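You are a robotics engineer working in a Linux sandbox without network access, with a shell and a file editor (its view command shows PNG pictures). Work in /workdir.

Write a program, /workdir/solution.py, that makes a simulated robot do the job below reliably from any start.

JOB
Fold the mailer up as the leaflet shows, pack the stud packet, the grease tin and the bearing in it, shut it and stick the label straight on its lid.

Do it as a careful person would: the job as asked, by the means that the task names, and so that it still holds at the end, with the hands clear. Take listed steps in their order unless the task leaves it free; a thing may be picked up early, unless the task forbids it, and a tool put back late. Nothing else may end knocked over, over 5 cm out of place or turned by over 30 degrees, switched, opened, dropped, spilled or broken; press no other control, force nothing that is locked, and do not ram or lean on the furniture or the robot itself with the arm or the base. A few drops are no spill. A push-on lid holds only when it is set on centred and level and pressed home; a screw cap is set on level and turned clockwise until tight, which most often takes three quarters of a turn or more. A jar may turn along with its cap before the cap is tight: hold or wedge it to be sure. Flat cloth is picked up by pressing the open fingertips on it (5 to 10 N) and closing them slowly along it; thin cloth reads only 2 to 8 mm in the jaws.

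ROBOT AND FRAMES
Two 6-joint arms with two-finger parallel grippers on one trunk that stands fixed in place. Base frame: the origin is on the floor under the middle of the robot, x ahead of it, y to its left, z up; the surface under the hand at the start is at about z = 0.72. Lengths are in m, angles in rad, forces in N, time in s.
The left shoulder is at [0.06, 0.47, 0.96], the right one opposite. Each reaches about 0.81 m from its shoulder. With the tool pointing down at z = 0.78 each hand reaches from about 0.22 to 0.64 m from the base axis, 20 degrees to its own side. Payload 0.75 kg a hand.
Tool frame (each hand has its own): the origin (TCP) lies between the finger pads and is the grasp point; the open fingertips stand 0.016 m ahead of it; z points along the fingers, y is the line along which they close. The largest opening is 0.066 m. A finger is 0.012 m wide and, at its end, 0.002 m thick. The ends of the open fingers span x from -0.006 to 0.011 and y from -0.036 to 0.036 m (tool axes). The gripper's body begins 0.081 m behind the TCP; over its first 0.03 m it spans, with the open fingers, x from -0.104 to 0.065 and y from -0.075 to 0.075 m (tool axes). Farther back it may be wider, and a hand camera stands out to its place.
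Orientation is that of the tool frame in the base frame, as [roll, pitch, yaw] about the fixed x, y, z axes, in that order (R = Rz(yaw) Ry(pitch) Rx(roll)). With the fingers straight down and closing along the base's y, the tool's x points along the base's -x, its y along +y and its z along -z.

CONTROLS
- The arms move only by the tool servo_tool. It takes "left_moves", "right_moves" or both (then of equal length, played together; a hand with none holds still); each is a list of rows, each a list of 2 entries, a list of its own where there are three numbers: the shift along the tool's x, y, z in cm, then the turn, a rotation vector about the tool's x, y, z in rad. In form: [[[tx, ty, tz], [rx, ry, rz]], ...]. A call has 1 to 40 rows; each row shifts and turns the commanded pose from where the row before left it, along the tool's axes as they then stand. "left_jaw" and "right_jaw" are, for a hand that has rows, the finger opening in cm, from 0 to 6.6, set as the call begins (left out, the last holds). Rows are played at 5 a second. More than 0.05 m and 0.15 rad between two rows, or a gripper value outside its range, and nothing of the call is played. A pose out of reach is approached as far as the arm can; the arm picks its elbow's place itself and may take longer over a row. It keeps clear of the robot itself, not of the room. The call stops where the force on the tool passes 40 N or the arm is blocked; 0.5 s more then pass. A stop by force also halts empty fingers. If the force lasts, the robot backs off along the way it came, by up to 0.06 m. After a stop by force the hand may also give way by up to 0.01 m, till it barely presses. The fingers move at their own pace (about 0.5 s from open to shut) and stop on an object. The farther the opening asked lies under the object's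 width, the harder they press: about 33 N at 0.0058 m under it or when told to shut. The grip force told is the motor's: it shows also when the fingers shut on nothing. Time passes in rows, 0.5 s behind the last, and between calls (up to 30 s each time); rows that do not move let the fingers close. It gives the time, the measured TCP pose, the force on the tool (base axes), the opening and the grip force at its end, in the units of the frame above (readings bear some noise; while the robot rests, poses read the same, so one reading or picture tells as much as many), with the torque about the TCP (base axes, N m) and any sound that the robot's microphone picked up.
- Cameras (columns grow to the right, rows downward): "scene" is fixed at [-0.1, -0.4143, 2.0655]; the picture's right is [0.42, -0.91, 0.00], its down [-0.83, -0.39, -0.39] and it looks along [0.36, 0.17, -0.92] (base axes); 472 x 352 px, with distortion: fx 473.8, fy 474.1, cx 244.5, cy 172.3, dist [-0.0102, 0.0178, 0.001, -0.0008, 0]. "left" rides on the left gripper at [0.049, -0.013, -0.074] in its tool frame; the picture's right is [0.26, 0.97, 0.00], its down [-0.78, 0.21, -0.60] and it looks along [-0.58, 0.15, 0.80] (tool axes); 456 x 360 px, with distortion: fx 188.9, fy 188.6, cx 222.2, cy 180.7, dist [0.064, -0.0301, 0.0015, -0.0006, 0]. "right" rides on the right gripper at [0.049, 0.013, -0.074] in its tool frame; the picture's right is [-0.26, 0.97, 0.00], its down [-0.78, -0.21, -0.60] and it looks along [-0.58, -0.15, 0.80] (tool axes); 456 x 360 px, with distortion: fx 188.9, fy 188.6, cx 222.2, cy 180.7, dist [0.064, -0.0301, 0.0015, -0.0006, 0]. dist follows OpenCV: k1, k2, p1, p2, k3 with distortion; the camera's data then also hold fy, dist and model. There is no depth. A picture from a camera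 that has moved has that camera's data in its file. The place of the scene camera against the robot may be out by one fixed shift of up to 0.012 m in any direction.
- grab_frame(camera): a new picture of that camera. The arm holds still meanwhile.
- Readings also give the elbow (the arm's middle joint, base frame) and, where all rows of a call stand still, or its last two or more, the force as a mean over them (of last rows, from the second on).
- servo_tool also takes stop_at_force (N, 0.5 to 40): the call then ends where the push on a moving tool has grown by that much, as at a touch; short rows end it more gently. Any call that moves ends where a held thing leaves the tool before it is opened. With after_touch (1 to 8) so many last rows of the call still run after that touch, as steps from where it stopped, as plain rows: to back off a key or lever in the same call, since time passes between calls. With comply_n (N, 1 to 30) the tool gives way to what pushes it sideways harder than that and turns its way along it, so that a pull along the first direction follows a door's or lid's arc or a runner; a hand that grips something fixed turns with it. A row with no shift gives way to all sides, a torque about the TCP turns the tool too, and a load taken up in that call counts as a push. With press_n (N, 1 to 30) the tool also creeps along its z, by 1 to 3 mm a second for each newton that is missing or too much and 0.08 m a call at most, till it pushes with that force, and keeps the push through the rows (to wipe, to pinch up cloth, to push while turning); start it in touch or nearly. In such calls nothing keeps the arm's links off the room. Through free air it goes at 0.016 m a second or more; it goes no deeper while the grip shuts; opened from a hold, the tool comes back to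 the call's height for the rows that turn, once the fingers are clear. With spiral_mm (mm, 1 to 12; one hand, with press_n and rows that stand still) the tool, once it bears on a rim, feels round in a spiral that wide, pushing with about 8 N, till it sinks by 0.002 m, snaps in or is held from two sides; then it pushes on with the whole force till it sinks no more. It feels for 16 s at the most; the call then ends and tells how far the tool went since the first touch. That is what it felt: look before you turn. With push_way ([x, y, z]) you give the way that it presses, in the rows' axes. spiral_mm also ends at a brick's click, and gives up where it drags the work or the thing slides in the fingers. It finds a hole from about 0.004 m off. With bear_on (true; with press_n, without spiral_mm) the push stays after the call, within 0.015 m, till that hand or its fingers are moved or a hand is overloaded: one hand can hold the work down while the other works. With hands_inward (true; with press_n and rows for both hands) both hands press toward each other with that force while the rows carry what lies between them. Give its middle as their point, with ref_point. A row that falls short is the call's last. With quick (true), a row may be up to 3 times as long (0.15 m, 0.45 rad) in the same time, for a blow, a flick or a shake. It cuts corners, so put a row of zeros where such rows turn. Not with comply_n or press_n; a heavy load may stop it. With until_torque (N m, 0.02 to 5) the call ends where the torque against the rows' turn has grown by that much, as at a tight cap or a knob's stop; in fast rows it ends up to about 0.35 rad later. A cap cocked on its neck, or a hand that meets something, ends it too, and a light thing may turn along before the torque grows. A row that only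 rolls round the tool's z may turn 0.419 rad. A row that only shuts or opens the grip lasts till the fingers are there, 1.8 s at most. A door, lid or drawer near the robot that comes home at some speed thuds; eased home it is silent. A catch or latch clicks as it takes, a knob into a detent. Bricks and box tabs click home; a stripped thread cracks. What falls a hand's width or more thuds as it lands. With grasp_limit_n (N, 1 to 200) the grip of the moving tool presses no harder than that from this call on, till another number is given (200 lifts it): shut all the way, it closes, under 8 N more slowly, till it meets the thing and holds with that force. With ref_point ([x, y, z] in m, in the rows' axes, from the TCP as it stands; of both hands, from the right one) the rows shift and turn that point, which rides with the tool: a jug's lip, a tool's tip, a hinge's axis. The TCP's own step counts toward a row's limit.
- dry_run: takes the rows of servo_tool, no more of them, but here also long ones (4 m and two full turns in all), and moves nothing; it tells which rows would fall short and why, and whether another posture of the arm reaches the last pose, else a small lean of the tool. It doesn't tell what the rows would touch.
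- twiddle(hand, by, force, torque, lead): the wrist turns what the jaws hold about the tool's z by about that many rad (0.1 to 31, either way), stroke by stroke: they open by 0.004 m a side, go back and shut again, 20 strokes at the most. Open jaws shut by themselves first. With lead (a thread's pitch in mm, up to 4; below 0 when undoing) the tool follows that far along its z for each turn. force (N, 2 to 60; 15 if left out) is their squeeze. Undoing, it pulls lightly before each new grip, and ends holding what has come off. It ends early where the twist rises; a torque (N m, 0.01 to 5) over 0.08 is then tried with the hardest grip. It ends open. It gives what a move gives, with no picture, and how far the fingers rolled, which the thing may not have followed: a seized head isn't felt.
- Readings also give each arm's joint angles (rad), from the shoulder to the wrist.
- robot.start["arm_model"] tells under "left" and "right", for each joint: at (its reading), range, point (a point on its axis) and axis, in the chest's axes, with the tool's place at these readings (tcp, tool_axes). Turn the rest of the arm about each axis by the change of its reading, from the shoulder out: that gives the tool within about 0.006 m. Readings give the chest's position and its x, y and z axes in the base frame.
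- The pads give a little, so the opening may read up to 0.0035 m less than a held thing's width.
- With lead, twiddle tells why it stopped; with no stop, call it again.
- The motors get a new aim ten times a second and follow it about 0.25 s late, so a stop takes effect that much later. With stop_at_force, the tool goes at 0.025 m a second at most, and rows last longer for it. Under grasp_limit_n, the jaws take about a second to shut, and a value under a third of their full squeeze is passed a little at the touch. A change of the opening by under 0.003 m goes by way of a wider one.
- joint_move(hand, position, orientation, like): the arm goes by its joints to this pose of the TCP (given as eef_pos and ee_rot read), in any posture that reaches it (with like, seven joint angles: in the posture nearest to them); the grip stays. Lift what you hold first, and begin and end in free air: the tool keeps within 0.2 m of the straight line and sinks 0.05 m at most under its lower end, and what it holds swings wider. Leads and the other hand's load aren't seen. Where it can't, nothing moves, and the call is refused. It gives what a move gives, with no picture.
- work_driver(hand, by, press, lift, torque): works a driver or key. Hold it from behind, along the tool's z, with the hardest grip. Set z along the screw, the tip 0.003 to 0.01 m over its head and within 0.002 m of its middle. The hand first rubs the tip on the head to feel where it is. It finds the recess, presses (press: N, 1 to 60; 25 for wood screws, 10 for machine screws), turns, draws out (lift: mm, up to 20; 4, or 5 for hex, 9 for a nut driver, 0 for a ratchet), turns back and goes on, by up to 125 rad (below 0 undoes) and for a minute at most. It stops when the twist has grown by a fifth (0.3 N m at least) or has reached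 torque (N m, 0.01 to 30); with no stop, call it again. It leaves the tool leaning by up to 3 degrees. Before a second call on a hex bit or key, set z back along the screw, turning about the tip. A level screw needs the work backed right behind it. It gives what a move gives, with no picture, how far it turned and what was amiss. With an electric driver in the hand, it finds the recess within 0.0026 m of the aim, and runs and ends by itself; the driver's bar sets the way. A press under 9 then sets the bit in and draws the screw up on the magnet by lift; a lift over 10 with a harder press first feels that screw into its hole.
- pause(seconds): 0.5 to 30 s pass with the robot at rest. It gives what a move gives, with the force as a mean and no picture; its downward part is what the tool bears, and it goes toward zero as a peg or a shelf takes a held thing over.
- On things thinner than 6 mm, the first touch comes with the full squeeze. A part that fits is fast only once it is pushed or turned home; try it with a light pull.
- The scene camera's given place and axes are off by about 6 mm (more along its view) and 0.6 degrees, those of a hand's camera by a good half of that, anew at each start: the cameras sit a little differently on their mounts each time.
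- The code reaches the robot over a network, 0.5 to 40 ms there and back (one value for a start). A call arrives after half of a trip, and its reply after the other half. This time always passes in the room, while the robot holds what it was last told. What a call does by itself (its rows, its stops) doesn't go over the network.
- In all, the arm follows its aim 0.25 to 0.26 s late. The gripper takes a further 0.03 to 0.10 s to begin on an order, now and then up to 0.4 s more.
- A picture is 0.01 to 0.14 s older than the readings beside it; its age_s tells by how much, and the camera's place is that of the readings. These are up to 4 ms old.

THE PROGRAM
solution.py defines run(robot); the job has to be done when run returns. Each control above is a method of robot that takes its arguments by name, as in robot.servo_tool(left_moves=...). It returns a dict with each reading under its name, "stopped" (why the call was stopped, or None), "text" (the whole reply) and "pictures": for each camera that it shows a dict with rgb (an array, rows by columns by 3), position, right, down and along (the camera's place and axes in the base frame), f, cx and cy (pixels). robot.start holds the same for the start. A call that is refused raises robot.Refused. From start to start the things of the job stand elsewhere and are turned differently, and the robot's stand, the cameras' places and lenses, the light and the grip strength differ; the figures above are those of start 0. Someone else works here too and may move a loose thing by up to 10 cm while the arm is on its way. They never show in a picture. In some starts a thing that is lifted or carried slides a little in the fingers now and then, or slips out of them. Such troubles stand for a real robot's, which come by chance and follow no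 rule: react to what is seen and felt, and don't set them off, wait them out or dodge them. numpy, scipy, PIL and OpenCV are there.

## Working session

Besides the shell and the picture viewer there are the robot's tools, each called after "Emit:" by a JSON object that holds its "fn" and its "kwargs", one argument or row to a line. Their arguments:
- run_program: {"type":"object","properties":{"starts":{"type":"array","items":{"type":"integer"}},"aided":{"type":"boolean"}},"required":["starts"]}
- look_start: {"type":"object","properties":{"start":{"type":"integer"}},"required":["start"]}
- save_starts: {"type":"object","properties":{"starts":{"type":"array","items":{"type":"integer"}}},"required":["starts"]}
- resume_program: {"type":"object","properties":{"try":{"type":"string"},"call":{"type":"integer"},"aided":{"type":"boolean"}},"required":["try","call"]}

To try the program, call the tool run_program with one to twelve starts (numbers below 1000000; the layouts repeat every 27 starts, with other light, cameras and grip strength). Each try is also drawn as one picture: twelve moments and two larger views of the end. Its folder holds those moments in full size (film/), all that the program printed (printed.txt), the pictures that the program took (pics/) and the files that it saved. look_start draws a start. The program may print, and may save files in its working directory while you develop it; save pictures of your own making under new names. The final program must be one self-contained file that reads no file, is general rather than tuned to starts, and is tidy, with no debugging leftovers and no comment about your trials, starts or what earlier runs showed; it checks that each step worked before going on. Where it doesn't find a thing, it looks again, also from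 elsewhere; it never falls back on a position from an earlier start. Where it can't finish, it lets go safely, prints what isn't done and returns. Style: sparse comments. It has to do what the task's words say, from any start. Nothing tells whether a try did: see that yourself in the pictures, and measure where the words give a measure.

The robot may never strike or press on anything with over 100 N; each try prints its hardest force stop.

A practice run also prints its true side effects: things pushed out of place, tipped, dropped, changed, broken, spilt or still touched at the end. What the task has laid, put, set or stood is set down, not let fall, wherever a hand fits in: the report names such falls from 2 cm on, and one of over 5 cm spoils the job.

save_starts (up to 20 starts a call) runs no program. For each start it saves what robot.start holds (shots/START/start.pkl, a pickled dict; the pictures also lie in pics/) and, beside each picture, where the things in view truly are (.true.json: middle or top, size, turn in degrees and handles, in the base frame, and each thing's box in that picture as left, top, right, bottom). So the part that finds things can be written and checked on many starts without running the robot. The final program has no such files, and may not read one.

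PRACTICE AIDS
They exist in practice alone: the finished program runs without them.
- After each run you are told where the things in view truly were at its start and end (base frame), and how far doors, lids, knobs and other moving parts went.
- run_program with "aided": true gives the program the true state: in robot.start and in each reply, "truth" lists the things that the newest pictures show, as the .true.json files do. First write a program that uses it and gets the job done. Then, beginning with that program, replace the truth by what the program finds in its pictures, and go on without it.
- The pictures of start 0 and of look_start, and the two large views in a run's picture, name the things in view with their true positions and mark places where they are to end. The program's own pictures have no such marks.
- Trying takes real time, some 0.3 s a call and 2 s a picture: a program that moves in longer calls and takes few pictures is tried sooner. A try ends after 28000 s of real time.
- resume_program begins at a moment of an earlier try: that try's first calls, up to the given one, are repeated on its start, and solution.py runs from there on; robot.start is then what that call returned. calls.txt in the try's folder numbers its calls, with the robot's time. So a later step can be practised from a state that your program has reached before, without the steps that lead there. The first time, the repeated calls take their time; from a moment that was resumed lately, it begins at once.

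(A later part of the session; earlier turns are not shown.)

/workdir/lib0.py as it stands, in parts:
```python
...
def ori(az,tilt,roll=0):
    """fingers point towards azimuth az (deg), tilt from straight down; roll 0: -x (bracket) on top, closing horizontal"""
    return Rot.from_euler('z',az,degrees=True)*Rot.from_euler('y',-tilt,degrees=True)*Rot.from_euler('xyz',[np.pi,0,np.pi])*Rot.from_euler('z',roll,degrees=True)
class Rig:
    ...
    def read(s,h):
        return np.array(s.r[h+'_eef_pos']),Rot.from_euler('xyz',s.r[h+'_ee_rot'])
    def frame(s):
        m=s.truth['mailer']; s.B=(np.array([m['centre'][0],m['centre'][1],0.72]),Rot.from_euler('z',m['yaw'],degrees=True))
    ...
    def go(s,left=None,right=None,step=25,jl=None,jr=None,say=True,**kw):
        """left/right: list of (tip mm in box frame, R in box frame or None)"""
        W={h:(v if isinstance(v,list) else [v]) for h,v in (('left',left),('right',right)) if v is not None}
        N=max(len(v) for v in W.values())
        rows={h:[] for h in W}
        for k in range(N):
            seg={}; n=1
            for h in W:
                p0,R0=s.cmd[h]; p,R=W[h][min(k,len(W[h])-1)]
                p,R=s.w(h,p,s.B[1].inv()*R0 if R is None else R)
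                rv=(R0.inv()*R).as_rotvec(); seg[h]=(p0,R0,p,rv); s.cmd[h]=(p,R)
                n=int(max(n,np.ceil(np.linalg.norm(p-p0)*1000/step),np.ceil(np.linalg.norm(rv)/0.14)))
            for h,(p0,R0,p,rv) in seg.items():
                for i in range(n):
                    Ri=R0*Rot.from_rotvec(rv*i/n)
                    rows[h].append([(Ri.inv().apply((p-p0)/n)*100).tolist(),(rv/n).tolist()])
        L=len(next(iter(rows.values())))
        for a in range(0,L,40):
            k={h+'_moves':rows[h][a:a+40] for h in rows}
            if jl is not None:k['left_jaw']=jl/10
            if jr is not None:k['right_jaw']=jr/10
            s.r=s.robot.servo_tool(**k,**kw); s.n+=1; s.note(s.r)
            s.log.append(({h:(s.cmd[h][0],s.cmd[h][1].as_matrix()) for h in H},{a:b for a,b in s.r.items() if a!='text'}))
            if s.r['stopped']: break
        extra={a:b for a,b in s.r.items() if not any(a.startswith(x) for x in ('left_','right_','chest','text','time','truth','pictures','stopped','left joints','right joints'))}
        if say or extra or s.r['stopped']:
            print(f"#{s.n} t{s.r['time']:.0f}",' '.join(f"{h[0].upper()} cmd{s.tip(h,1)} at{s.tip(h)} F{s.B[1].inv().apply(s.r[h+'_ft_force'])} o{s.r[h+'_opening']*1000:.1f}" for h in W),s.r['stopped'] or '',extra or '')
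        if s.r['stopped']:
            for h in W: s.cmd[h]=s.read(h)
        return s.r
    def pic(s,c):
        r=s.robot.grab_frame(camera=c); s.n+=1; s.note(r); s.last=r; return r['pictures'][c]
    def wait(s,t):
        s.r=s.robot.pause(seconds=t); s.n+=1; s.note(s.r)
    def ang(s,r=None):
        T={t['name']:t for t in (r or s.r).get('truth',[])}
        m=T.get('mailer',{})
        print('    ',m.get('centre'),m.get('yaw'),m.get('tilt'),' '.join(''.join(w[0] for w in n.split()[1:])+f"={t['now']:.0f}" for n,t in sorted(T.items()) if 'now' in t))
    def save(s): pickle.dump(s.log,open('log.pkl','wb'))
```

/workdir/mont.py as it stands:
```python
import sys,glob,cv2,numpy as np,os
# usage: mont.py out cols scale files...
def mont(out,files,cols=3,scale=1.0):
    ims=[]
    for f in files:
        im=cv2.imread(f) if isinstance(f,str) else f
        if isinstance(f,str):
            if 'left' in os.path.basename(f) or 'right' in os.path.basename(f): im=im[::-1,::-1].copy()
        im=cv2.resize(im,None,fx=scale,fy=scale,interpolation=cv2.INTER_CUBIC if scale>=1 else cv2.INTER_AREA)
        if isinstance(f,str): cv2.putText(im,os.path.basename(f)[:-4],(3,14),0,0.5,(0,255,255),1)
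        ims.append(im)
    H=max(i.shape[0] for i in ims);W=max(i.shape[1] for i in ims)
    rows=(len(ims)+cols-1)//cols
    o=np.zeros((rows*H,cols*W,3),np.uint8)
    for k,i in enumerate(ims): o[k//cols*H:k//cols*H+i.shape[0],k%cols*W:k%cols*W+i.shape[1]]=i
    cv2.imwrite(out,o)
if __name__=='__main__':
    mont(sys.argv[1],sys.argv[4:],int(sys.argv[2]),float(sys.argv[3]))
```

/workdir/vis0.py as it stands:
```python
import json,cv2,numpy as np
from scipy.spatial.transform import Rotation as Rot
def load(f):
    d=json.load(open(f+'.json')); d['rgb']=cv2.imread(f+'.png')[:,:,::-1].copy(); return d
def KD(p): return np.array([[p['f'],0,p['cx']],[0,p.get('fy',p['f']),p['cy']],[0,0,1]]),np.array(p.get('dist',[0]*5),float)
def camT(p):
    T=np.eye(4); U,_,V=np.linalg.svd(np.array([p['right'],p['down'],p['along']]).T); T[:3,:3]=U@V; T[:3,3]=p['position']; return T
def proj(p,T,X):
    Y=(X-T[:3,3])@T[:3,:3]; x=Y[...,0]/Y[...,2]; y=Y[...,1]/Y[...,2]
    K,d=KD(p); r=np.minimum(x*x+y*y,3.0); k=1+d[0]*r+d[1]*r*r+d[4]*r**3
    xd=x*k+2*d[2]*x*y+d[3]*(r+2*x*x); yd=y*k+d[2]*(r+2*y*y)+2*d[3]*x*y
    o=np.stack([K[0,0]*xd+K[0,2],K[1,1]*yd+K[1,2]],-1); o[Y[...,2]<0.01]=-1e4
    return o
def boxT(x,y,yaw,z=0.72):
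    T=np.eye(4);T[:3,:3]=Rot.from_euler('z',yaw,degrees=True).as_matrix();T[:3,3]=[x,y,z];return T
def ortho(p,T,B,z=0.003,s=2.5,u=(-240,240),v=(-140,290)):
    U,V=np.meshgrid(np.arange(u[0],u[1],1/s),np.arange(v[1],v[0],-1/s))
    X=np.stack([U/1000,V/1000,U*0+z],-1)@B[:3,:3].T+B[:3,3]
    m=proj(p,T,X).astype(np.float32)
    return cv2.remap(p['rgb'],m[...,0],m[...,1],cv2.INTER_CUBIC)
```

View /workdir/v/a.png

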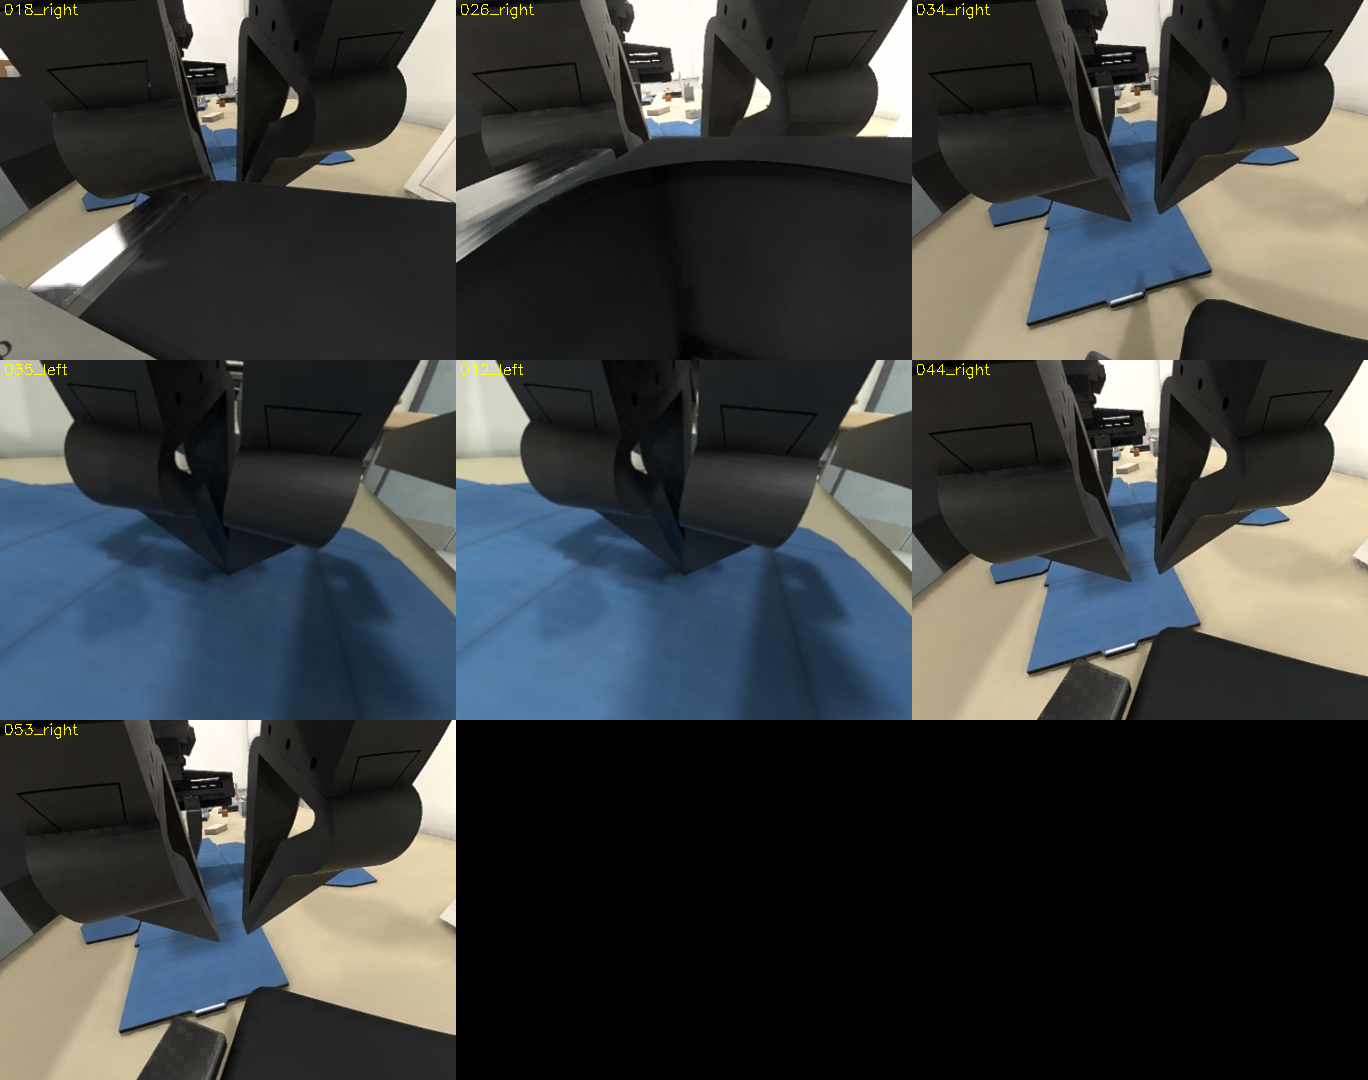

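```bash
cd /workdir; python3 - <<'EOF'
from vis0 import *
from mont import mont
import pickle
s=pickle.load(open('shots/0/start.pkl','rb'))
Tt=np.eye(4);Tt[:3,:3]=Rot.from_euler('xyz',s['right_ee_rot']).as_matrix();Tt[:3,3]=s['right_eef_pos']
C=np.linalg.inv(Tt)@camT(s['pictures']['right']); print(np.round(C,4))
for i in range(1,8):
  q=pickle.load(open(f'shots/{i}/start.pkl','rb'))
  for h in ('left','right'):
    T=np.eye(4);T[:3,:3]=Rot.from_euler('xyz',q[h+'_ee_rot']).as_matrix();T[:3,3]=q[h+'_eef_pos']
    p=q['pictures'][h];c=np.linalg.inv(T)@camT(p); print(i,h,np.round(c[:3,3],4),np.round(c[:3,2],3),np.round(c[:3,0],3),p['f'],p['rgb'].shape,p['dist'][:2])
p=s['pictures']['right']; ims=[]
for y in (0.033,-0.033):
    X,Z=np.meshgrid(np.arange(-50,60,.2),np.arange(-85,25,.2))
    m=proj(p,C,np.stack([X/1000,X*0+y,Z/1000],-1)).astype(np.float32)
    im=cv2.remap(p['rgb'],m[...,0],m[...,1],cv2.INTER_CUBIC); im=(255*(im/255)**0.5).astype(np.uint8)
    for k in range(-50,60,10): cv2.line(im,((k+50)*5,0),((k+50)*5,550),(0,0,255) if k==0 else (0,200,0),1)
    for k in range(-80,25,10): cv2.line(im,(0,(k+85)*5),(550,(k+85)*5),(0,0,255) if k==0 else (0,200,0),1)
    ims.append(im)
for n in ('036_left','038_left'):
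    im=cv2.imread(f'runs/003_start0/pics/{n}.png')[::-1,::-1][20:210,230:420]; im=(255*(im/255)**0.6).astype(np.uint8); ims.append(cv2.resize(im,(550,550),interpolation=cv2.INTER_CUBIC))
mont('v/a.png',ims,2,1)
mont('v/b.png',[f'shots/{i}/pics/000_{h}.png' for i in range(1,9) for h in ('left','right')],4,0.7)
EOF
```

```text
[[-2.572e-01 -7.763e-01 -5.756e-01  4.850e-02]
 [ 9.664e-01 -2.071e-01 -1.525e-01  1.220e-02]
 [-8.000e-04 -5.954e-01  8.034e-01 -7.350e-02]
 [ 0.000e+00  0.000e+00  0.000e+00  1.000e+00]]
1 left [ 0.0481 -0.0129 -0.0735] [-0.575  0.154  0.804] [ 0.257  0.967 -0.001] 188.9 (360, 456, 3) [ 0.064  -0.0301]
1 right [ 0.0491  0.0122 -0.0734] [-0.575 -0.152  0.804] [-0.256  0.967  0.   ] 188.9 (360, 456, 3) [ 0.064  -0.0301]
2 left [ 0.0489 -0.0135 -0.0733] [-0.578  0.153  0.802] [ 0.256  0.967 -0.001] 188.9 (360, 456, 3) [ 0.064  -0.0301]
2 right [ 0.049   0.0131 -0.0737] [-0.577 -0.152  0.803] [-0.256  0.967  0.   ] 188.9 (360, 456, 3) [ 0.064  -0.0301]
3 left [ 0.048  -0.0129 -0.0737] [-0.575  0.152  0.804] [ 0.256  0.967 -0.   ] 188.9 (360, 456, 3) [ 0.064  -0.0301]
3 right [ 0.0487  0.0123 -0.0736] [-0.576 -0.153  0.803] [-0.255  0.967  0.002] 188.9 (360, 456, 3) [ 0.064  -0.0301]
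4 left [ 0.0483 -0.0123 -0.0735] [-0.577  0.154  0.802] [ 0.256  0.967 -0.001] 188.9 (360, 456, 3) [ 0.064  -0.0301]
4 right [ 0.0478  0.0121 -0.0735] [-0.576 -0.153  0.803] [-0.256  0.967 -0.   ] 188.9 (360, 456, 3) [ 0.064  -0.0301]
5 left [ 0.0487 -0.0131 -0.0736] [-0.575  0.152  0.804] [0.257 0.966 0.001] 188.9 (360, 456, 3) [ 0.064  -0.0301]
5 right [ 0.0492  0.0136 -0.073 ] [-0.576 -0.154  0.803] [-0.257  0.966  0.001] 188.9 (360, 456, 3) [ 0.064  -0.0301]
6 left [ 0.0493 -0.0126 -0.0736] [-0.579  0.151  0.801] [0.255 0.967 0.001] 188.9 (360, 456, 3) [ 0.064  -0.0301]
6 right [ 0.0483  0.0133 -0.0734] [-0.577 -0.154  0.802] [-0.259  0.966 -0.   ] 188.9 (360, 456, 3) [ 0.064  -0.0301]
7 left [ 0.0483 -0.0133 -0.0739] [-0.577  0.153  0.803] [ 0.256  0.967 -0.   ] 188.9 (360, 456, 3) [ 0.064  -0.0301]
7 right [ 0.0488  0.0133 -0.0735] [-0.577 -0.153  0.802] [-0.255  0.967  0.001] 188.9 (360, 456, 3) [ 0.064  -0.0301]
```

View /workdir/v/a.png

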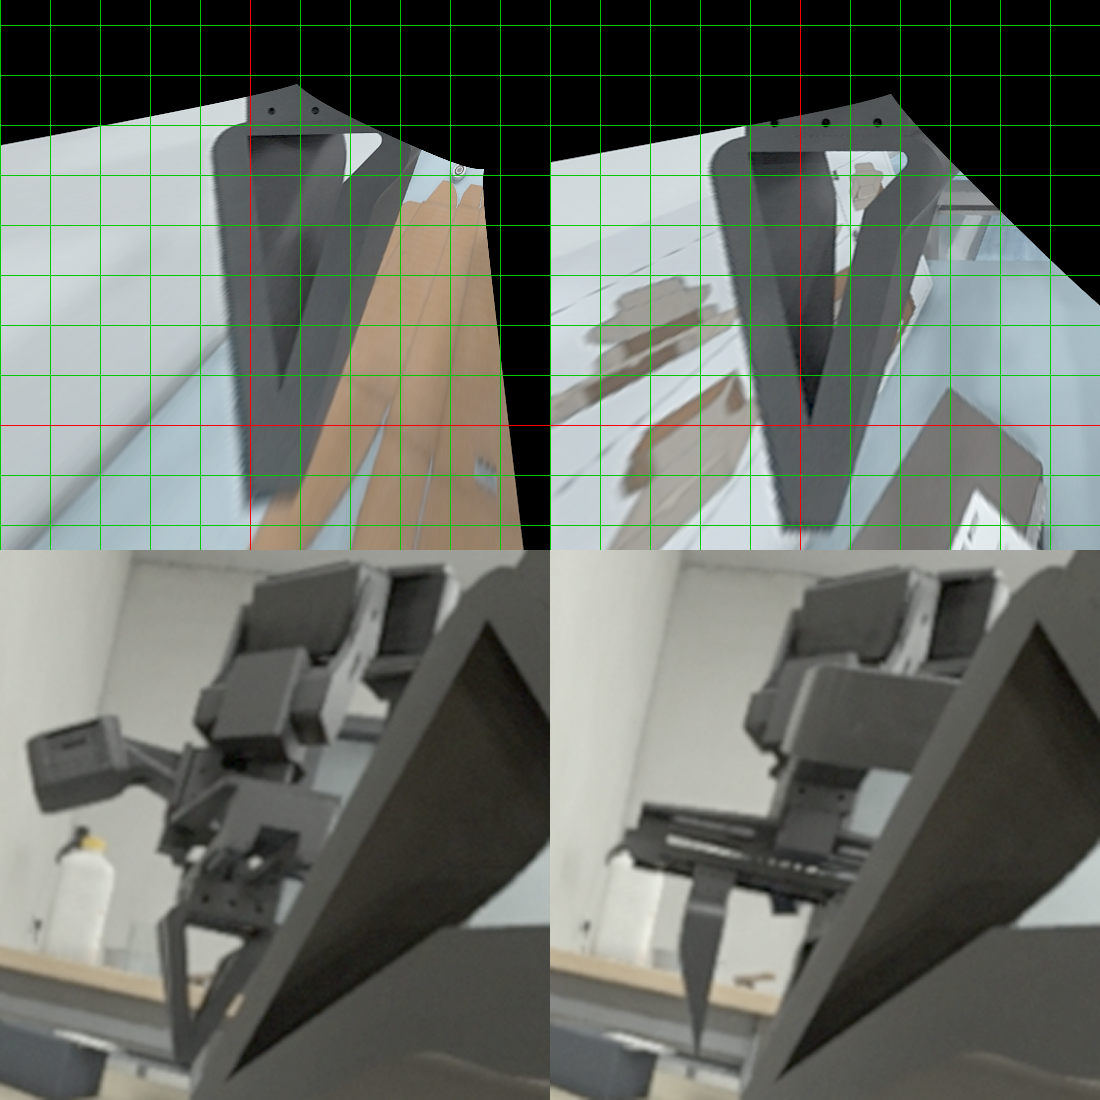

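View /workdir/v/b.png

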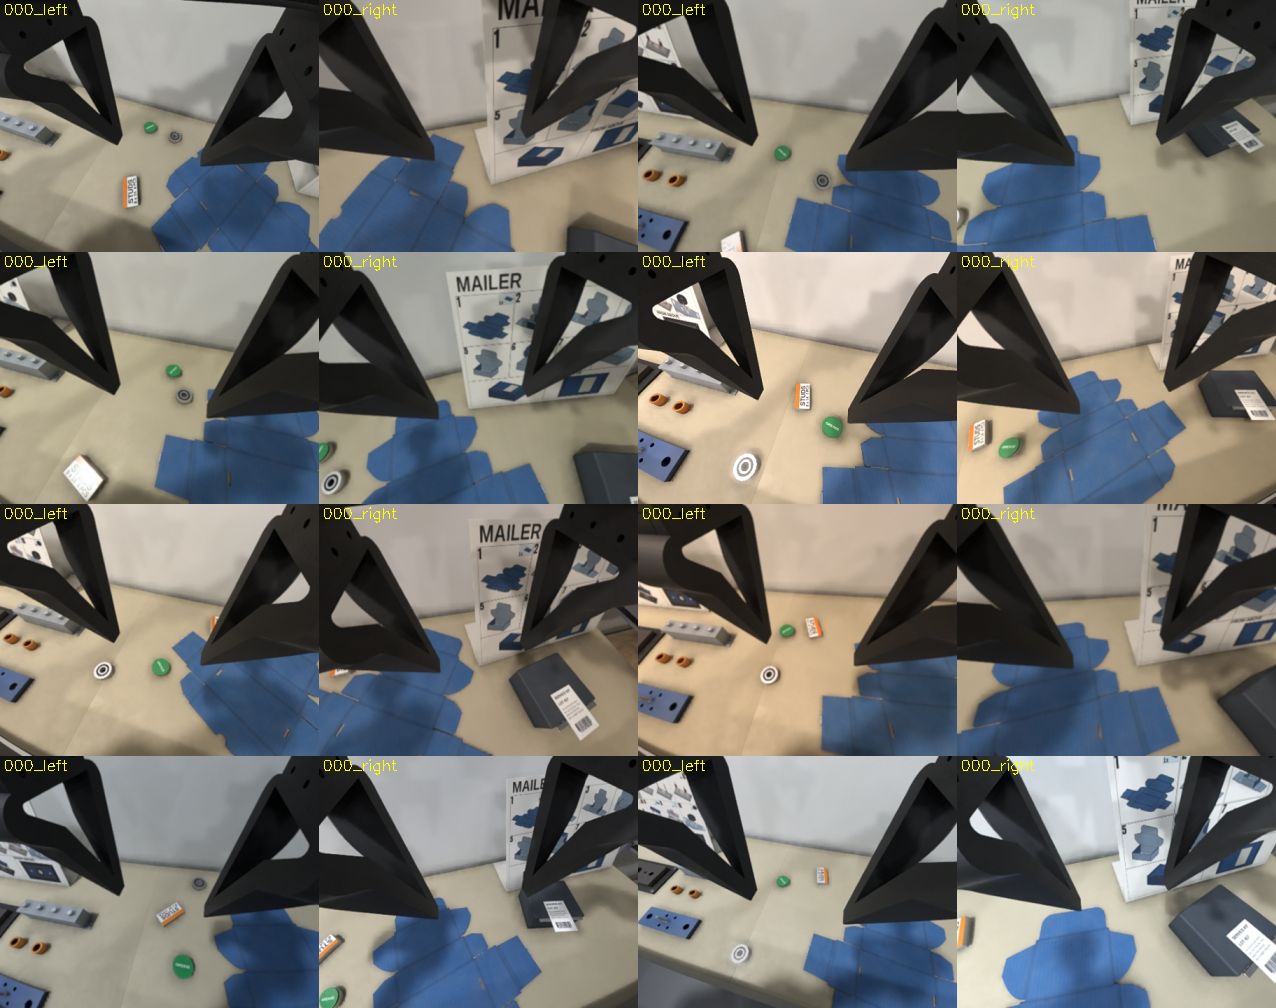

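```bash
cd /workdir; python3 - <<'EOF'
s=open('lib0.py').read()
s=s.replace("""            for h in W: s.cmd[h]=s.read(h)
""","""            for h in W: s.cmd[h]=s.read(h)
            if 'stop_at_force' not in kw: s.pic('left'); s.pic('right'); s.pic('scene'); s.save(); raise SystemExit
""").replace("'left joints','right joints'","'left joints','right joints','stops so'")
open('lib0.py','w').write(s)
EOF
cat > solution.py <<'EOF'
import sys; sys.path.insert(0,'/workdir')
from lib0 import *
def run(robot):
    sys.stdout=open('out.txt','w',buffering=1)
    g=Rig(robot); g.frame()
    L=ori(0,25)
    g.go(left=((20,0,80),L),right=((170,0,150),ori(180,20)),jl=0,jr=0)
    for z in (15,4,0,-4,-8): g.go(left=((20,0,z),L))
    R=ori(180,25,0)
    g.go(right=((230,25,40),R))
    for z in (8,4,0,-3,-6): g.go(right=((230,25,z),R))
    g.pic('right'); g.ang(g.last)
    g.go(right=((230,25,-2),R))
    for u in (220,215,210,205,200): g.go(right=((u,25,-2),R),step=3); g.ang()
    g.pic('right'); g.ang(g.last)
    for u,z in ((200,5),(200,10),(200,20),(195,30),(190,40)): g.go(right=((u,25,z),R),step=3); g.ang()
    g.pic('right'); g.ang(g.last)
    g.pic('scene'); g.ang(g.last)
    for u,z in ((170,40),(150,40),(130,40),(110,40),(90,40)): g.go(right=((u,25,z),R),step=5); g.ang()
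    g.pic('scene'); g.ang(g.last)
    g.go(right=((200,25,40),R),step=10); g.ang()
    g.pic('right'); g.ang(g.last)
    for t in (2,5,10,20): g.wait(t); g.ang()
    g.save()
EOF
```

```text
(no output)
```

Emit:
{"fn": "run_program", "kwargs": {
  "starts": [22],
  "aided": true
}}

```text
start 22: the program ran to its end; ended at 10 s after 11 calls; force stops 1, the hardest at 43 N; side effects: kit label feed is still touched; kit box is still touched; picture: runs/005_start22/film.png
truly, at the start (base frame, m): mailer middle [0.319, -0.09, 0.721], turned -89.0 degrees; stud packet middle [0.438, 0.133, 0.728], turned 145.0 degrees; mailer inside top [0.323, -0.09, 0.723], turned -89.0 degrees; grease tin middle [0.585, 0.159, 0.728], turned -128.0 degrees; bearing middle [0.259, 0.166, 0.728], turned 17.0 degrees; label middle [0.275, -0.468, 0.795], turned -79.0 degrees; mailer right outer wall middle [0.322, -0.209, 0.721], turned to -0.0 degrees (shut 90.0, open 0.0); mailer left inner wall middle [0.315, 0.096, 0.721], turned to -0.0 degrees (shut 90.0, open 0.0); mailer left wall top middle [0.316, 0.063, 0.721], turned to -0.0 degrees (shut 90.0, open 0.0); mailer right front ear middle [0.241, -0.199, 0.721], turned to -0.0 degrees (shut 90.0, open 0.0); mailer right wall top middle [0.322, -0.243, 0.721], turned to -0.0 degrees (shut 90.0, open 0.0); mailer left outer wall middle [0.317, 0.029, 0.721], turned to -0.0 degrees (shut 90.0, open 0.0); mailer right back ear middle [0.402, -0.196, 0.721], turned to 0.0 degrees (shut 90.0, open 0.0); mailer front wall middle [0.237, -0.092, 0.721], turned to 0.0 degrees (shut 90.0, open 0.0); mailer back wall middle [0.401, -0.088, 0.721], turned to -0.0 degrees (shut 90.0, open 0.0); mailer right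 inner wall middle [0.323, -0.276, 0.721], turned to -0.0 degrees (shut 90.0, open 0.0)
truly, at the end (base frame, m): mailer middle [0.322, -0.097, 0.721], turned -88.0 degrees; mailer inside top [0.326, -0.097, 0.723], turned -88.0 degrees; grease tin middle [0.585, 0.159, 0.728], turned -128.0 degrees; bearing middle [0.259, 0.166, 0.728], turned 17.0 degrees; label middle [0.275, -0.468, 0.795], turned -79.0 degrees; mailer right inner wall middle [0.327, -0.283, 0.722], turned to -0.0 degrees (shut 90.0, open 0.0); mailer front wall middle [0.24, -0.099, 0.722], turned to 0.0 degrees (shut 90.0, open 0.0); mailer right wall top middle [0.326, -0.25, 0.722], turned to -0.0 degrees (shut 90.0, open 0.0); mailer back wall middle [0.404, -0.095, 0.722], turned to 0.0 degrees (shut 90.0, open 0.0); mailer right outer wall middle [0.325, -0.216, 0.722], turned to 0.0 degrees (shut 90.0, open 0.0); mailer right front ear middle [0.244, -0.207, 0.722], turned to 0.0 degrees (shut 90.0, open 0.0); mailer right back ear middle [0.405, -0.202, 0.722], turned to 0.0 degrees (shut 90.0, open 0.0); label feeder middle [0.32, -0.459, 0.757], turned -79.0 degrees; mailer left outer wall middle [0.319, 0.022, 0.722], turned to 0.0 degrees (shut 90.0, open 0.0); mailer left front ear middle [0.238, 0.008, 0.722], turned to 0.0 degrees (shut 90.0, open 0.0); mailer lid middle [0.484, -0.093, 0.722], turned to 0.0 degrees (shut 90.0, open 0.0)
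truly, parts that move: mailer right outer wall turns from 90 (shut) to 0 (open) degrees: -0 at the start, -0 to -0 on the way, 0 at the end; mailer left inner wall turns from 90 (shut) to 0 (open) degrees: -0 at the start, -0 to -0 on the way, -0 at the end; mailer left wall top turns from 90 (shut) to 0 (open) degrees: -0 at the start, -0 to -0 on the way, -0 at the end; mailer right front ear turns from 90 (shut) to 0 (open) degrees: -0 at the start, -0 to -0 on the way, 0 at the end; mailer right wall top turns from 90 (shut) to 0 (open) degrees: -0 at the start, -0 to -0 on the way, -0 at the end; mailer left outer wall turns from 90 (shut) to 0 (open) degrees: -0 at the start, -0 to -0 on the way, 0 at the end; mailer right back ear turns from 90 (shut) to 0 (open) degrees: 0 at the start, 0 to 0 on the way, 0 at the end; mailer front wall turns from 90 (shut) to 0 (open) degrees: 0 at the start, 0 to 0 on the way, 0 at the end
```

```bash
cd /workdir; cat > last.sh <<'EOF'
#!/bin/bash
# last.sh [cols] [scale]: show out.txt of newest run, montage of its pictures
d=$(ls -d /workdir/runs/* | tail -1); echo $d; cat $d/out.txt | cut -c1-${W:-220}; tail -5 $d/printed.txt | cut -c1-300
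python3 /workdir/mont.py /workdir/v/a.png ${1:-3} ${2:-1} $(ls $d/pics/*.png | grep -v '/000_' | tail -${N:-12})
EOF
chmod +x last.sh; ./last.sh
```

```text
/workdir/runs/005_start22
#1 t3 L cmd[20. -0. 80.] at[16.1  2.9 80.4] F[-4.2 -2.6  1.2] o0.2 R cmd[170.  -0. 150.] at[166.6   1.4 154.5] F[-0.9  0.5  2. ] o0.0  
#2 t4 L cmd[20. -0. 15.] at[17.7  2.5 17. ] F[-6.  -2.4  1.6] o0.2  
#3 t5 L cmd[20. -0.  4.] at[17.6  2.4  6.9] F[-6.4 -3.8  3.6] o0.2  
#4 t6 L cmd[20. -0.  0.] at[20.2  3.6  6.9] F[-5.4 -2.2  3.9] o0.2  
#5 t6 L cmd[20. -0. -4.] at[22.3  4.6  6.6] F[-4.5 -1.6  8.6] o0.2  
#6 t7 L cmd[20. -0. -8.] at[23.5  5.   6.6] F[-6.1 -3.9 10.8] o0.2  
#7 t9 R cmd[230.  25.  40.] at[224.3  27.2  44.2] F[-1.4 -0.3  1.8] o0.0  
#8 t10 R cmd[230.  25.   8.] at[224.5  27.3  21.8] F[-1.4 -1.2  6.3] o0.0 stopped in row 2 (right hand): the force on the tool passed its limit at 43 N (the readings are from after the stop); the commanded pose is now th
```

View /workdir/v/a.png

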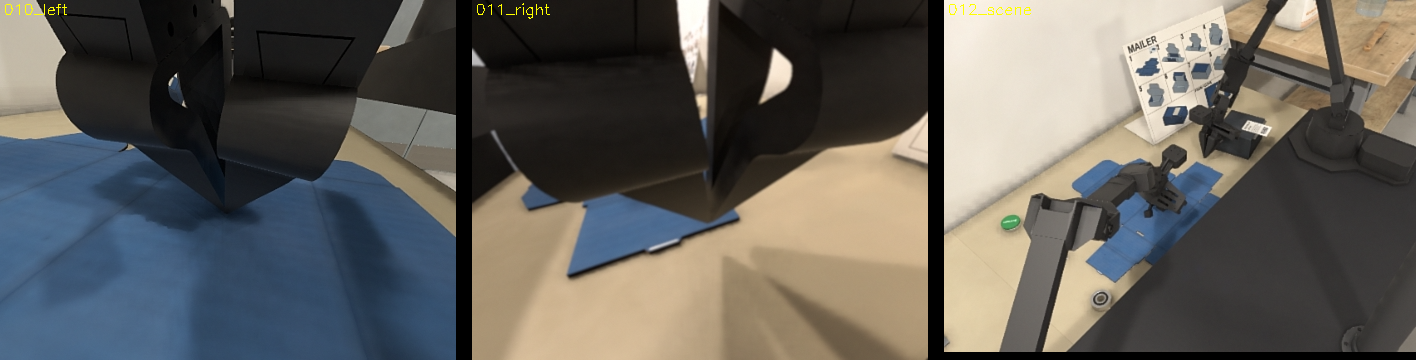

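Emit:
{"fn": "run_program", "kwargs": {
  "starts": [2],
  "aided": true
}}

```text
start 2: the program ran to its end; ended at 16 s after 19 calls; force stops 1, the hardest at 54 N; side effects: kit box is still touched; picture: runs/006_start2/film.png
truly, at the start (base frame, m): mailer middle [0.304, -0.015, 0.721], turned -96.0 degrees; stud packet middle [0.252, 0.296, 0.728], turned -146.0 degrees; mailer inside top [0.308, -0.015, 0.723], turned -96.0 degrees; grease tin middle [0.475, 0.259, 0.728], turned -122.0 degrees; bearing middle [0.42, 0.137, 0.728], turned 145.0 degrees; label middle [0.411, -0.496, 0.795], turned -84.0 degrees; mailer right back ear middle [0.373, -0.131, 0.721], turned to 0.0 degrees (shut 90.0, open 0.0); mailer right lid wing middle [0.455, -0.131, 0.721], turned to 0.0 degrees (shut 90.0, open 0.0); mailer right wall top middle [0.288, -0.167, 0.721], turned to -0.0 degrees (shut 90.0, open 0.0); mailer right inner wall middle [0.284, -0.2, 0.721], turned to -0.0 degrees (shut 90.0, open 0.0); mailer right outer wall middle [0.291, -0.133, 0.721], turned to -0.0 degrees (shut 90.0, open 0.0); mailer back wall middle [0.386, -0.024, 0.721], turned to -0.0 degrees (shut 90.0, open 0.0); mailer left inner wall middle [0.324, 0.17, 0.721], turned to -0.0 degrees (shut 90.0, open 0.0); mailer lid middle [0.466, -0.032, 0.721], turned to -0.0 degrees (shut 90.0, open 0.0); mailer left wall top middle [0.321, 0.137, 0.721], turned to -0.0 degrees (shut 90.0, open 0.0); mailer right front ear middle [0.213, -0.113, 0.721], turned to -0.0 degrees (shut 90.0, open 0.0)
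truly, at the end (base frame, m): mailer middle [0.306, -0.02, 0.721], turned -96.0 degrees; stud packet middle [0.252, 0.296, 0.728], turned -146.0 degrees; mailer inside top [0.31, -0.02, 0.723], turned -96.0 degrees; grease tin middle [0.475, 0.259, 0.728], turned -122.0 degrees; bearing middle [0.42, 0.137, 0.728], turned 145.0 degrees; label middle [0.411, -0.496, 0.795], turned -84.0 degrees; mailer right inner wall middle [0.287, -0.204, 0.722], turned to -0.0 degrees (shut 90.0, open 0.0); mailer right wall top middle [0.29, -0.172, 0.722], turned to -0.0 degrees (shut 90.0, open 0.0); mailer back wall middle [0.388, -0.028, 0.721], turned to 0.0 degrees (shut 90.0, open 0.0); mailer front wall middle [0.225, -0.011, 0.722], turned to 0.0 degrees (shut 90.0, open 0.0); mailer right outer wall middle [0.294, -0.138, 0.722], turned to 0.0 degrees (shut 90.0, open 0.0); mailer right back ear middle [0.375, -0.135, 0.722], turned to 0.0 degrees (shut 90.0, open 0.0); mailer right front ear middle [0.215, -0.118, 0.722], turned to 0.0 degrees (shut 90.0, open 0.0); mailer left outer wall middle [0.319, 0.099, 0.721], turned to 0.0 degrees (shut 90.0, open 0.0); mailer left back ear middle [0.398, 0.079, 0.721], turned to 0.0 degrees (shut 90.0, open 0.0); mailer left front ear middle [0.237, 0.096, 0.722], turned to 0.0 degrees (shut 90.0, open 0.0)
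truly, parts that move: mailer right back ear turns from 90 (shut) to 0 (open) degrees: 0 at the start, 0 to 0 on the way, 0 at the end; mailer right lid wing turns from 90 (shut) to 0 (open) degrees: 0 at the start, 0 to 0 on the way, 0 at the end; mailer right wall top turns from 90 (shut) to 0 (open) degrees: -0 at the start, -0 to -0 on the way, -0 at the end; mailer right inner wall turns from 90 (shut) to 0 (open) degrees: -0 at the start, -0 to -0 on the way, -0 at the end; mailer right outer wall turns from 90 (shut) to 0 (open) degrees: -0 at the start, -0 to -0 on the way, 0 at the end; mailer back wall turns from 90 (shut) to 0 (open) degrees: -0 at the start, -0 to -0 on the way, 0 at the end; mailer left inner wall turns from 90 (shut) to 0 (open) degrees: -0 at the start, -0 to -0 on the way, -0 at the end; mailer lid turns from 90 (shut) to 0 (open) degrees: -0 at the start, -0 to -0 on the way, 0 at the end
```

```bash
cd /workdir; ./last.sh
```

```text
/workdir/runs/006_start2
#1 t3 L cmd[20.  0. 80.] at[16.7  1.8 79.9] F[-4.1 -3.2  1.7] o0.1 R cmd[170.   0. 150.] at[169.2  -0.5 150.3] F[-3.6  2.3 -2. ] o0.0  
#2 t4 L cmd[20.  0. 15.] at[17.4  1.8 16.4] F[-2.5 -2.7  0.9] o0.1  
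#3 t5 L cmd[20.  0.  4.] at[17.3  1.9  5.8] F[-4.2 -2.3  2.3] o0.1  
#4 t6 L cmd[20.  0.  0.] at[17.6  2.1  2. ] F[-3.2 -3.7  0.9] o0.1  
#5 t7 L cmd[20.  0. -4.] at[19.4  3.1  1.9] F[-4.5 -3.5  6.6] o0.1  
#6 t7 L cmd[20.  0. -8.] at[21.3  4.1  1.6] F[-4.9 -3.7 10. ] o0.1  
#7 t9 R cmd[230.  25.  40.] at[224.4  27.7  47.6] F[-1.3  1.4  1. ] o0.0  
#8 t10 R cmd[230.  25.   8.] at[226.7  25.6  15.8] F[ 0.5 -0.1  1.6] o0.0  
#9 t11 R cmd[230.  25.   4.] at[227.3  24.7  10.1] F[ 1.4 -0.7  2.3] o0.0  
#10 t12 R cmd[230.  25.   0.] at[227.9  24.2   5.4] F[ 1.7 -1.1  3.2] o0.0  
#11 t12 R cmd[230.  25.  -3.] at[227.6  24.4   3.8] F[ 6.4 -5.1 13.3] o0.0  
#12 t13 R cmd[230.  25.  -6.] at[227.6  24.5   3.6] F[ 14.7 -11.7  29.5] o0.0  
     [0.306, -0.019, 0.721] -96.0 0 bw=0 fw=0 lbe=0 lfe=0 low=0 rbe=0 rfe=0 riw=-0 row=0 rwt=-0
#14 t14 R cmd[230.  25.  -2.] at[227.7  24.4   3.7] F[ 6.5 -7.1 15.1] o0.0  
#15 t15 R cmd[220.  25.  -2.] at[227.4  24.7   3.7] F[ 20.4 -11.6  29.5] o0.0  
     [0.306, -0.019, 0.721] -96.0 0 bw=0 fw=0 lbe=0 lfe=0 low=0 rbe=0 rfe=0 riw=-0 row=0 rwt=-0
#16 t16 R cmd[215.  25.  -2.] at[226.9  23.6   4. ] F[ 8.5 -5.1 10.2] o0.0 stopped in row 2 (right hand): the force on the tool passed its limit at 54 N (the readings are from after the stop); the commanded pose is now t
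```

View /workdir/v/a.png

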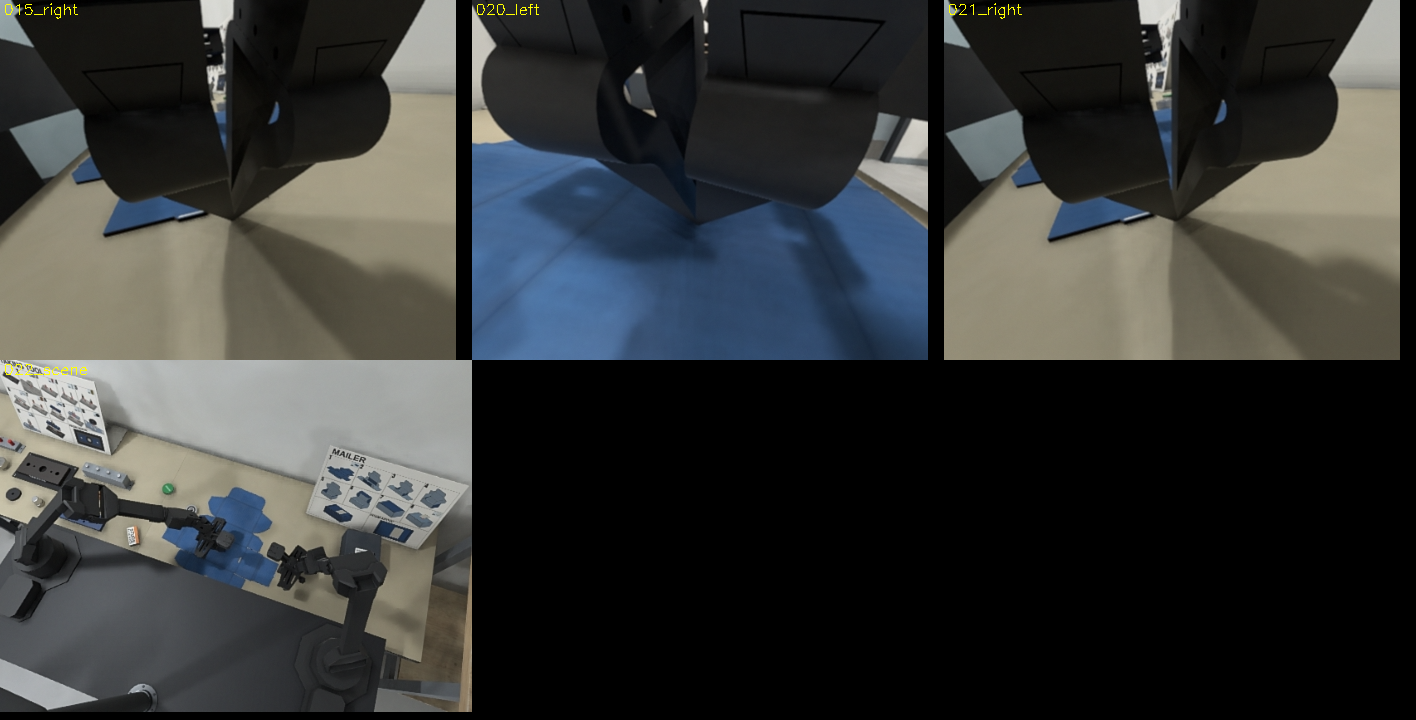

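```bash
cd /workdir; cat > kin0.py <<'EOF'
import numpy as np
from scipy.spatial.transform import Rotation as Rot
def rot(a,t):
    K=np.array([[0,-a[2],a[1]],[a[2],0,-a[0]],[-a[1],a[0],0]]); return np.eye(3)+np.sin(t)*K+(1-np.cos(t))*K@K
IDX=[0,1,3,4,5,6]
class Kin:
    def __init__(s,m,chest=(0,0,0.96)):
        s.q0=np.array(m['at'])[IDX]; s.P=np.array(m['point'])[IDX]+chest; s.A=np.array(m['axis'])[IDX]; s.A/=np.linalg.norm(s.A,axis=1)[:,None]
        s.p=np.array(m['tcp'])+chest; U,_,V=np.linalg.svd(np.array(m['tool_axes']).T); s.R=U@V; s.lim=np.array(m['range'])[IDX]
    def fk(s,q):
        R=np.eye(3);t=np.zeros(3);P=[];A=[]
        for i in range(6):
            P.append(R@s.P[i]+t);A.append(R@s.A[i])
            Ri=rot(s.A[i],q[i]-s.q0[i]); t=t+R@(s.P[i]-Ri@s.P[i]); R=R@Ri
        p=R@s.p+t; P=np.array(P);A=np.array(A)
        s.pts=P
        return p,R@s.R,np.vstack([np.cross(A,p-P).T,A.T])
    def ik(s,p,R,q):
        q=q.copy()
        for _ in range(50):
            a,b,J=s.fk(q); e=np.r_[p-a,Rot.from_matrix(R@b.T).as_rotvec()]
            if np.abs(e).max()<1e-7: break
            d=np.linalg.solve(J.T@J+1e-6*np.eye(6),J.T@e); q+=d/max(1,np.abs(d).max()/0.3)
        return q
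EOF
python3 - <<'EOF'
from kin0 import *
import pickle
np.set_printoptions(suppress=True,precision=1,linewidth=200)
for run,st in (('004_start0',0),('006_start2',2)):
  s=pickle.load(open(f'shots/{st}/start.pkl','rb'))
  log=pickle.load(open(f'runs/{run}/log.pkl','rb'))
  for h in ('left','right'):
    K=Kin(s['arm_model'][h]); qp=K.q0; print(run,h); lastc=None
    for c,r in log:
        if r['stopped'] or (st==0 and h=='right' and r['time']>10.5): continue
        if lastc is not None and np.allclose(lastc,c[h][0]): continue
        lastc=c[h][0]
        q=np.array(r[h+'_joint angles'])[IDX]; p,R,J=K.fk(q)
        qc=K.ik(*c[h],q); tau=-J.T@np.r_[r[h+'_ft_force'],r[h+'_ft_torque']]
        print('fkerr',(p-r[h+'_eef_pos'])*1000,'dq',(q-qp)*1000,'c-q',(qc-q)*1000,'tau*10',tau*10); qp=q
EOF
```

```text
004_start0 left
fkerr [-0.5 -0.2  0.4] dq [   76.9   547.4  -144.6   146.7  -837.9 -1404.8] c-q [ 3.2  7.8 -9.6  1.1 -3.3 -0.1] tau*10 [  3.6 -12.5 -25.7   1.5 -17.6  -0.6]
fkerr [-0.1  0.3  0.2] dq [  -2.  115.   -5.   12. -108.  -18.] c-q [  5.2   6.5  -1.4   7.6 -10.8  -8.1] tau*10 [ -4.6  -8.2 -19.4  -0.7 -13.7  -0.5]
fkerr [ 0.1  0.6 -0.9] dq [  0.  14.   0.   3. -14.  -3.] c-q [ 5.2  6.7 -5.1  6.6 -7.2 -7.7] tau*10 [ -2.8 -10.5 -20.8   0.2 -14.2  -0.2]
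fkerr [ 0.5 -0.4  0.9] dq [ 0. 10. -6.  0. -5.  0.] c-q [ 5.2  5.  -1.5  7.7 -8.  -9.2] tau*10 [  0.8  -3.4 -17.3   1.  -13.4  -0. ]
fkerr [-0.1  0.1 -0.5] dq [ 0.  6. -1.  2. -6. -2.] c-q [ 5.2  7.4 -3.3  6.8 -7.6 -8.7] tau*10 [  0.7  -2.4 -19.6   0.7 -15.5  -0.2]
fkerr [ 0.2  0.  -0.3] dq [ 0.  3. -4.  2. -8. -2.] c-q [ 5.2 13.  -2.3  6.  -5.  -8.2] tau*10 [  4.2  19.8  -6.5   0.7 -11.9  -0.5]
fkerr [0.1 0.  0.2] dq [ 0.  2. -3.  2. -6. -2.] c-q [ 5.2 19.6 -2.5  5.1 -4.3 -7.7] tau*10 [ -7.   25.3  -4.3  -1.5 -12.3  -0.2]
004_start0 right
fkerr [-0.2  0.4  0.1] dq [ -130.5    53.2   550.7   448.6  -670.1 -2138.5] c-q [-6.7 11.1  5.6  0.  -2.4 -9.9] tau*10 [-0.1  5.9  5.5 -1.7 -0.1 -0.5]
fkerr [ 0.3  0.  -0. ] dq [-257.  363.   26.  291. -189. -590.] c-q [ -6.8  12.7  -6.7  -0.5  -7.8 -11.1] tau*10 [-1.5  0.3 -9.1  1.3 -5.2 -0.1]
006_start2 left
fkerr [-0.3 -0.6  0.4] dq [  296.7   450.3    66.    393.5  -848.4 -1641. ] c-q [  0.4   3.6  -1.6  22.6  -3.2 -17.8] tau*10 [ -3.    1.1 -13.3   0.5  -9.4  -0.3]
fkerr [ 0.2 -0.2  0.5] dq [  -2.  131.    0.   82. -117. -100.] c-q [  2.4   5.4   0.7  23.5  -7.5 -19.7] tau*10 [ -5.1  -3.5 -11.9   0.1  -7.4  -0.3]
fkerr [-0.  -0.1  0.1] dq [  0.  24.  -3.  15. -18. -19.] c-q [  2.4   6.1  -0.7  24.4  -7.3 -19.5] tau*10 [  1.    1.4 -12.2   1.7  -7.7   0.2]
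fkerr [ 0.1 -0.   0.1] dq [ 0.  9. -2.  6. -8. -5.] c-q [  2.4   6.3  -0.6  24.3  -5.6 -21.4] tau*10 [ -7.5  -6.4 -16.4   0.2  -9.5  -0.3]
fkerr [ 0.  -0.2 -0. ] dq [ 0.  4. -5.  8. -4. -9.] c-q [  2.4  11.5   2.3  22.3  -7.8 -19.3] tau*10 [-3.4 23.1 -3.1 -0.3 -7.8  0.1]
fkerr [ 0.1 -0.   0.2] dq [ 0.  3. -4.  7. -5. -9.] c-q [  2.4  17.8   4.   21.3  -8.8 -17.3] tau*10 [-3.  40.4  4.4 -1.4 -7.6 -0.2]
006_start2 right
fkerr [-0.2 -0.1 -0.4] dq [   31.3  -248.2   735.2   357.1  -748.3 -1692. ] c-q [-3.6 -1.7  2.2  3.7 -1.7 -1.5] tau*10 [ 0.7 -4.2  9.8 -1.2  6.8 -0.5]
fkerr [0.4 0.4 0.1] dq [ -251.   250.   200.   778.  -278. -1058.] c-q [ -9.6  19.4   9.8  18.4  -3.8 -19.9] tau*10 [ 0.9  6.4 10.  -1.7  1.4 -0.3]
fkerr [-0.2 -0.3 -0.4] dq [  -6.  117.    2.  267.  -28. -288.] c-q [ -3.6  24.3  -1.2  33.   -6.8 -33.6] tau*10 [ 0.8  4.1  0.3 -0.2 -0.9 -0.1]
fkerr [-0.1 -0.4  0. ] dq [  0.  19.   0.  46.  -3. -43.] c-q [ -3.6  20.8  -3.2  23.1  -5.4 -29. ] tau*10 [ 1.3  4.6 -2.8  0.4 -1.1  0. ]
fkerr [0.1 0.2 0.2] dq [  0.  17.  -2.  36.   0. -40.] c-q [ -3.6  19.3  -3.6  23.   -6.4 -27.3] tau*10 [ 1.4  6.  -4.5  0.2 -1.5 -0.5]
fkerr [ 0.  -0.2  0.2] dq [ -1.   7.   0.  23.   0. -30.] c-q [ -2.6  24.   -5.4  26.8  -6.9 -25.8] tau*10 [  2.3  23.2 -20.2   2.2  -6.1  -1.1]
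fkerr [ 0.3 -0.   0. ] dq [ -6.   4.   0.  17.   9. -23.] c-q [  3.4  31.7  -7.4  36.3 -16.1 -31. ] tau*10 [  4.   50.1 -48.2   6.9 -13.2  -1.2]
fkerr [0.6 0.2 0.5] dq [ 0. -2.  0. -3.  0.  6.] c-q [  3.4  18.1  -4.8   3.9 -15.8   0.7] tau*10 [ -3.2  26.1 -24.8   3.8 -10.3  -0.1]
fkerr [-0.  -0.2 -0.1] dq [  6.   0.  -3. -23.  -9.  43.] c-q [ 26.9  24.8 -23.5  12.8 -14.4   2.8] tau*10 [ 15.9  43.8 -62.5   9.7  -6.8  -0.3]
```

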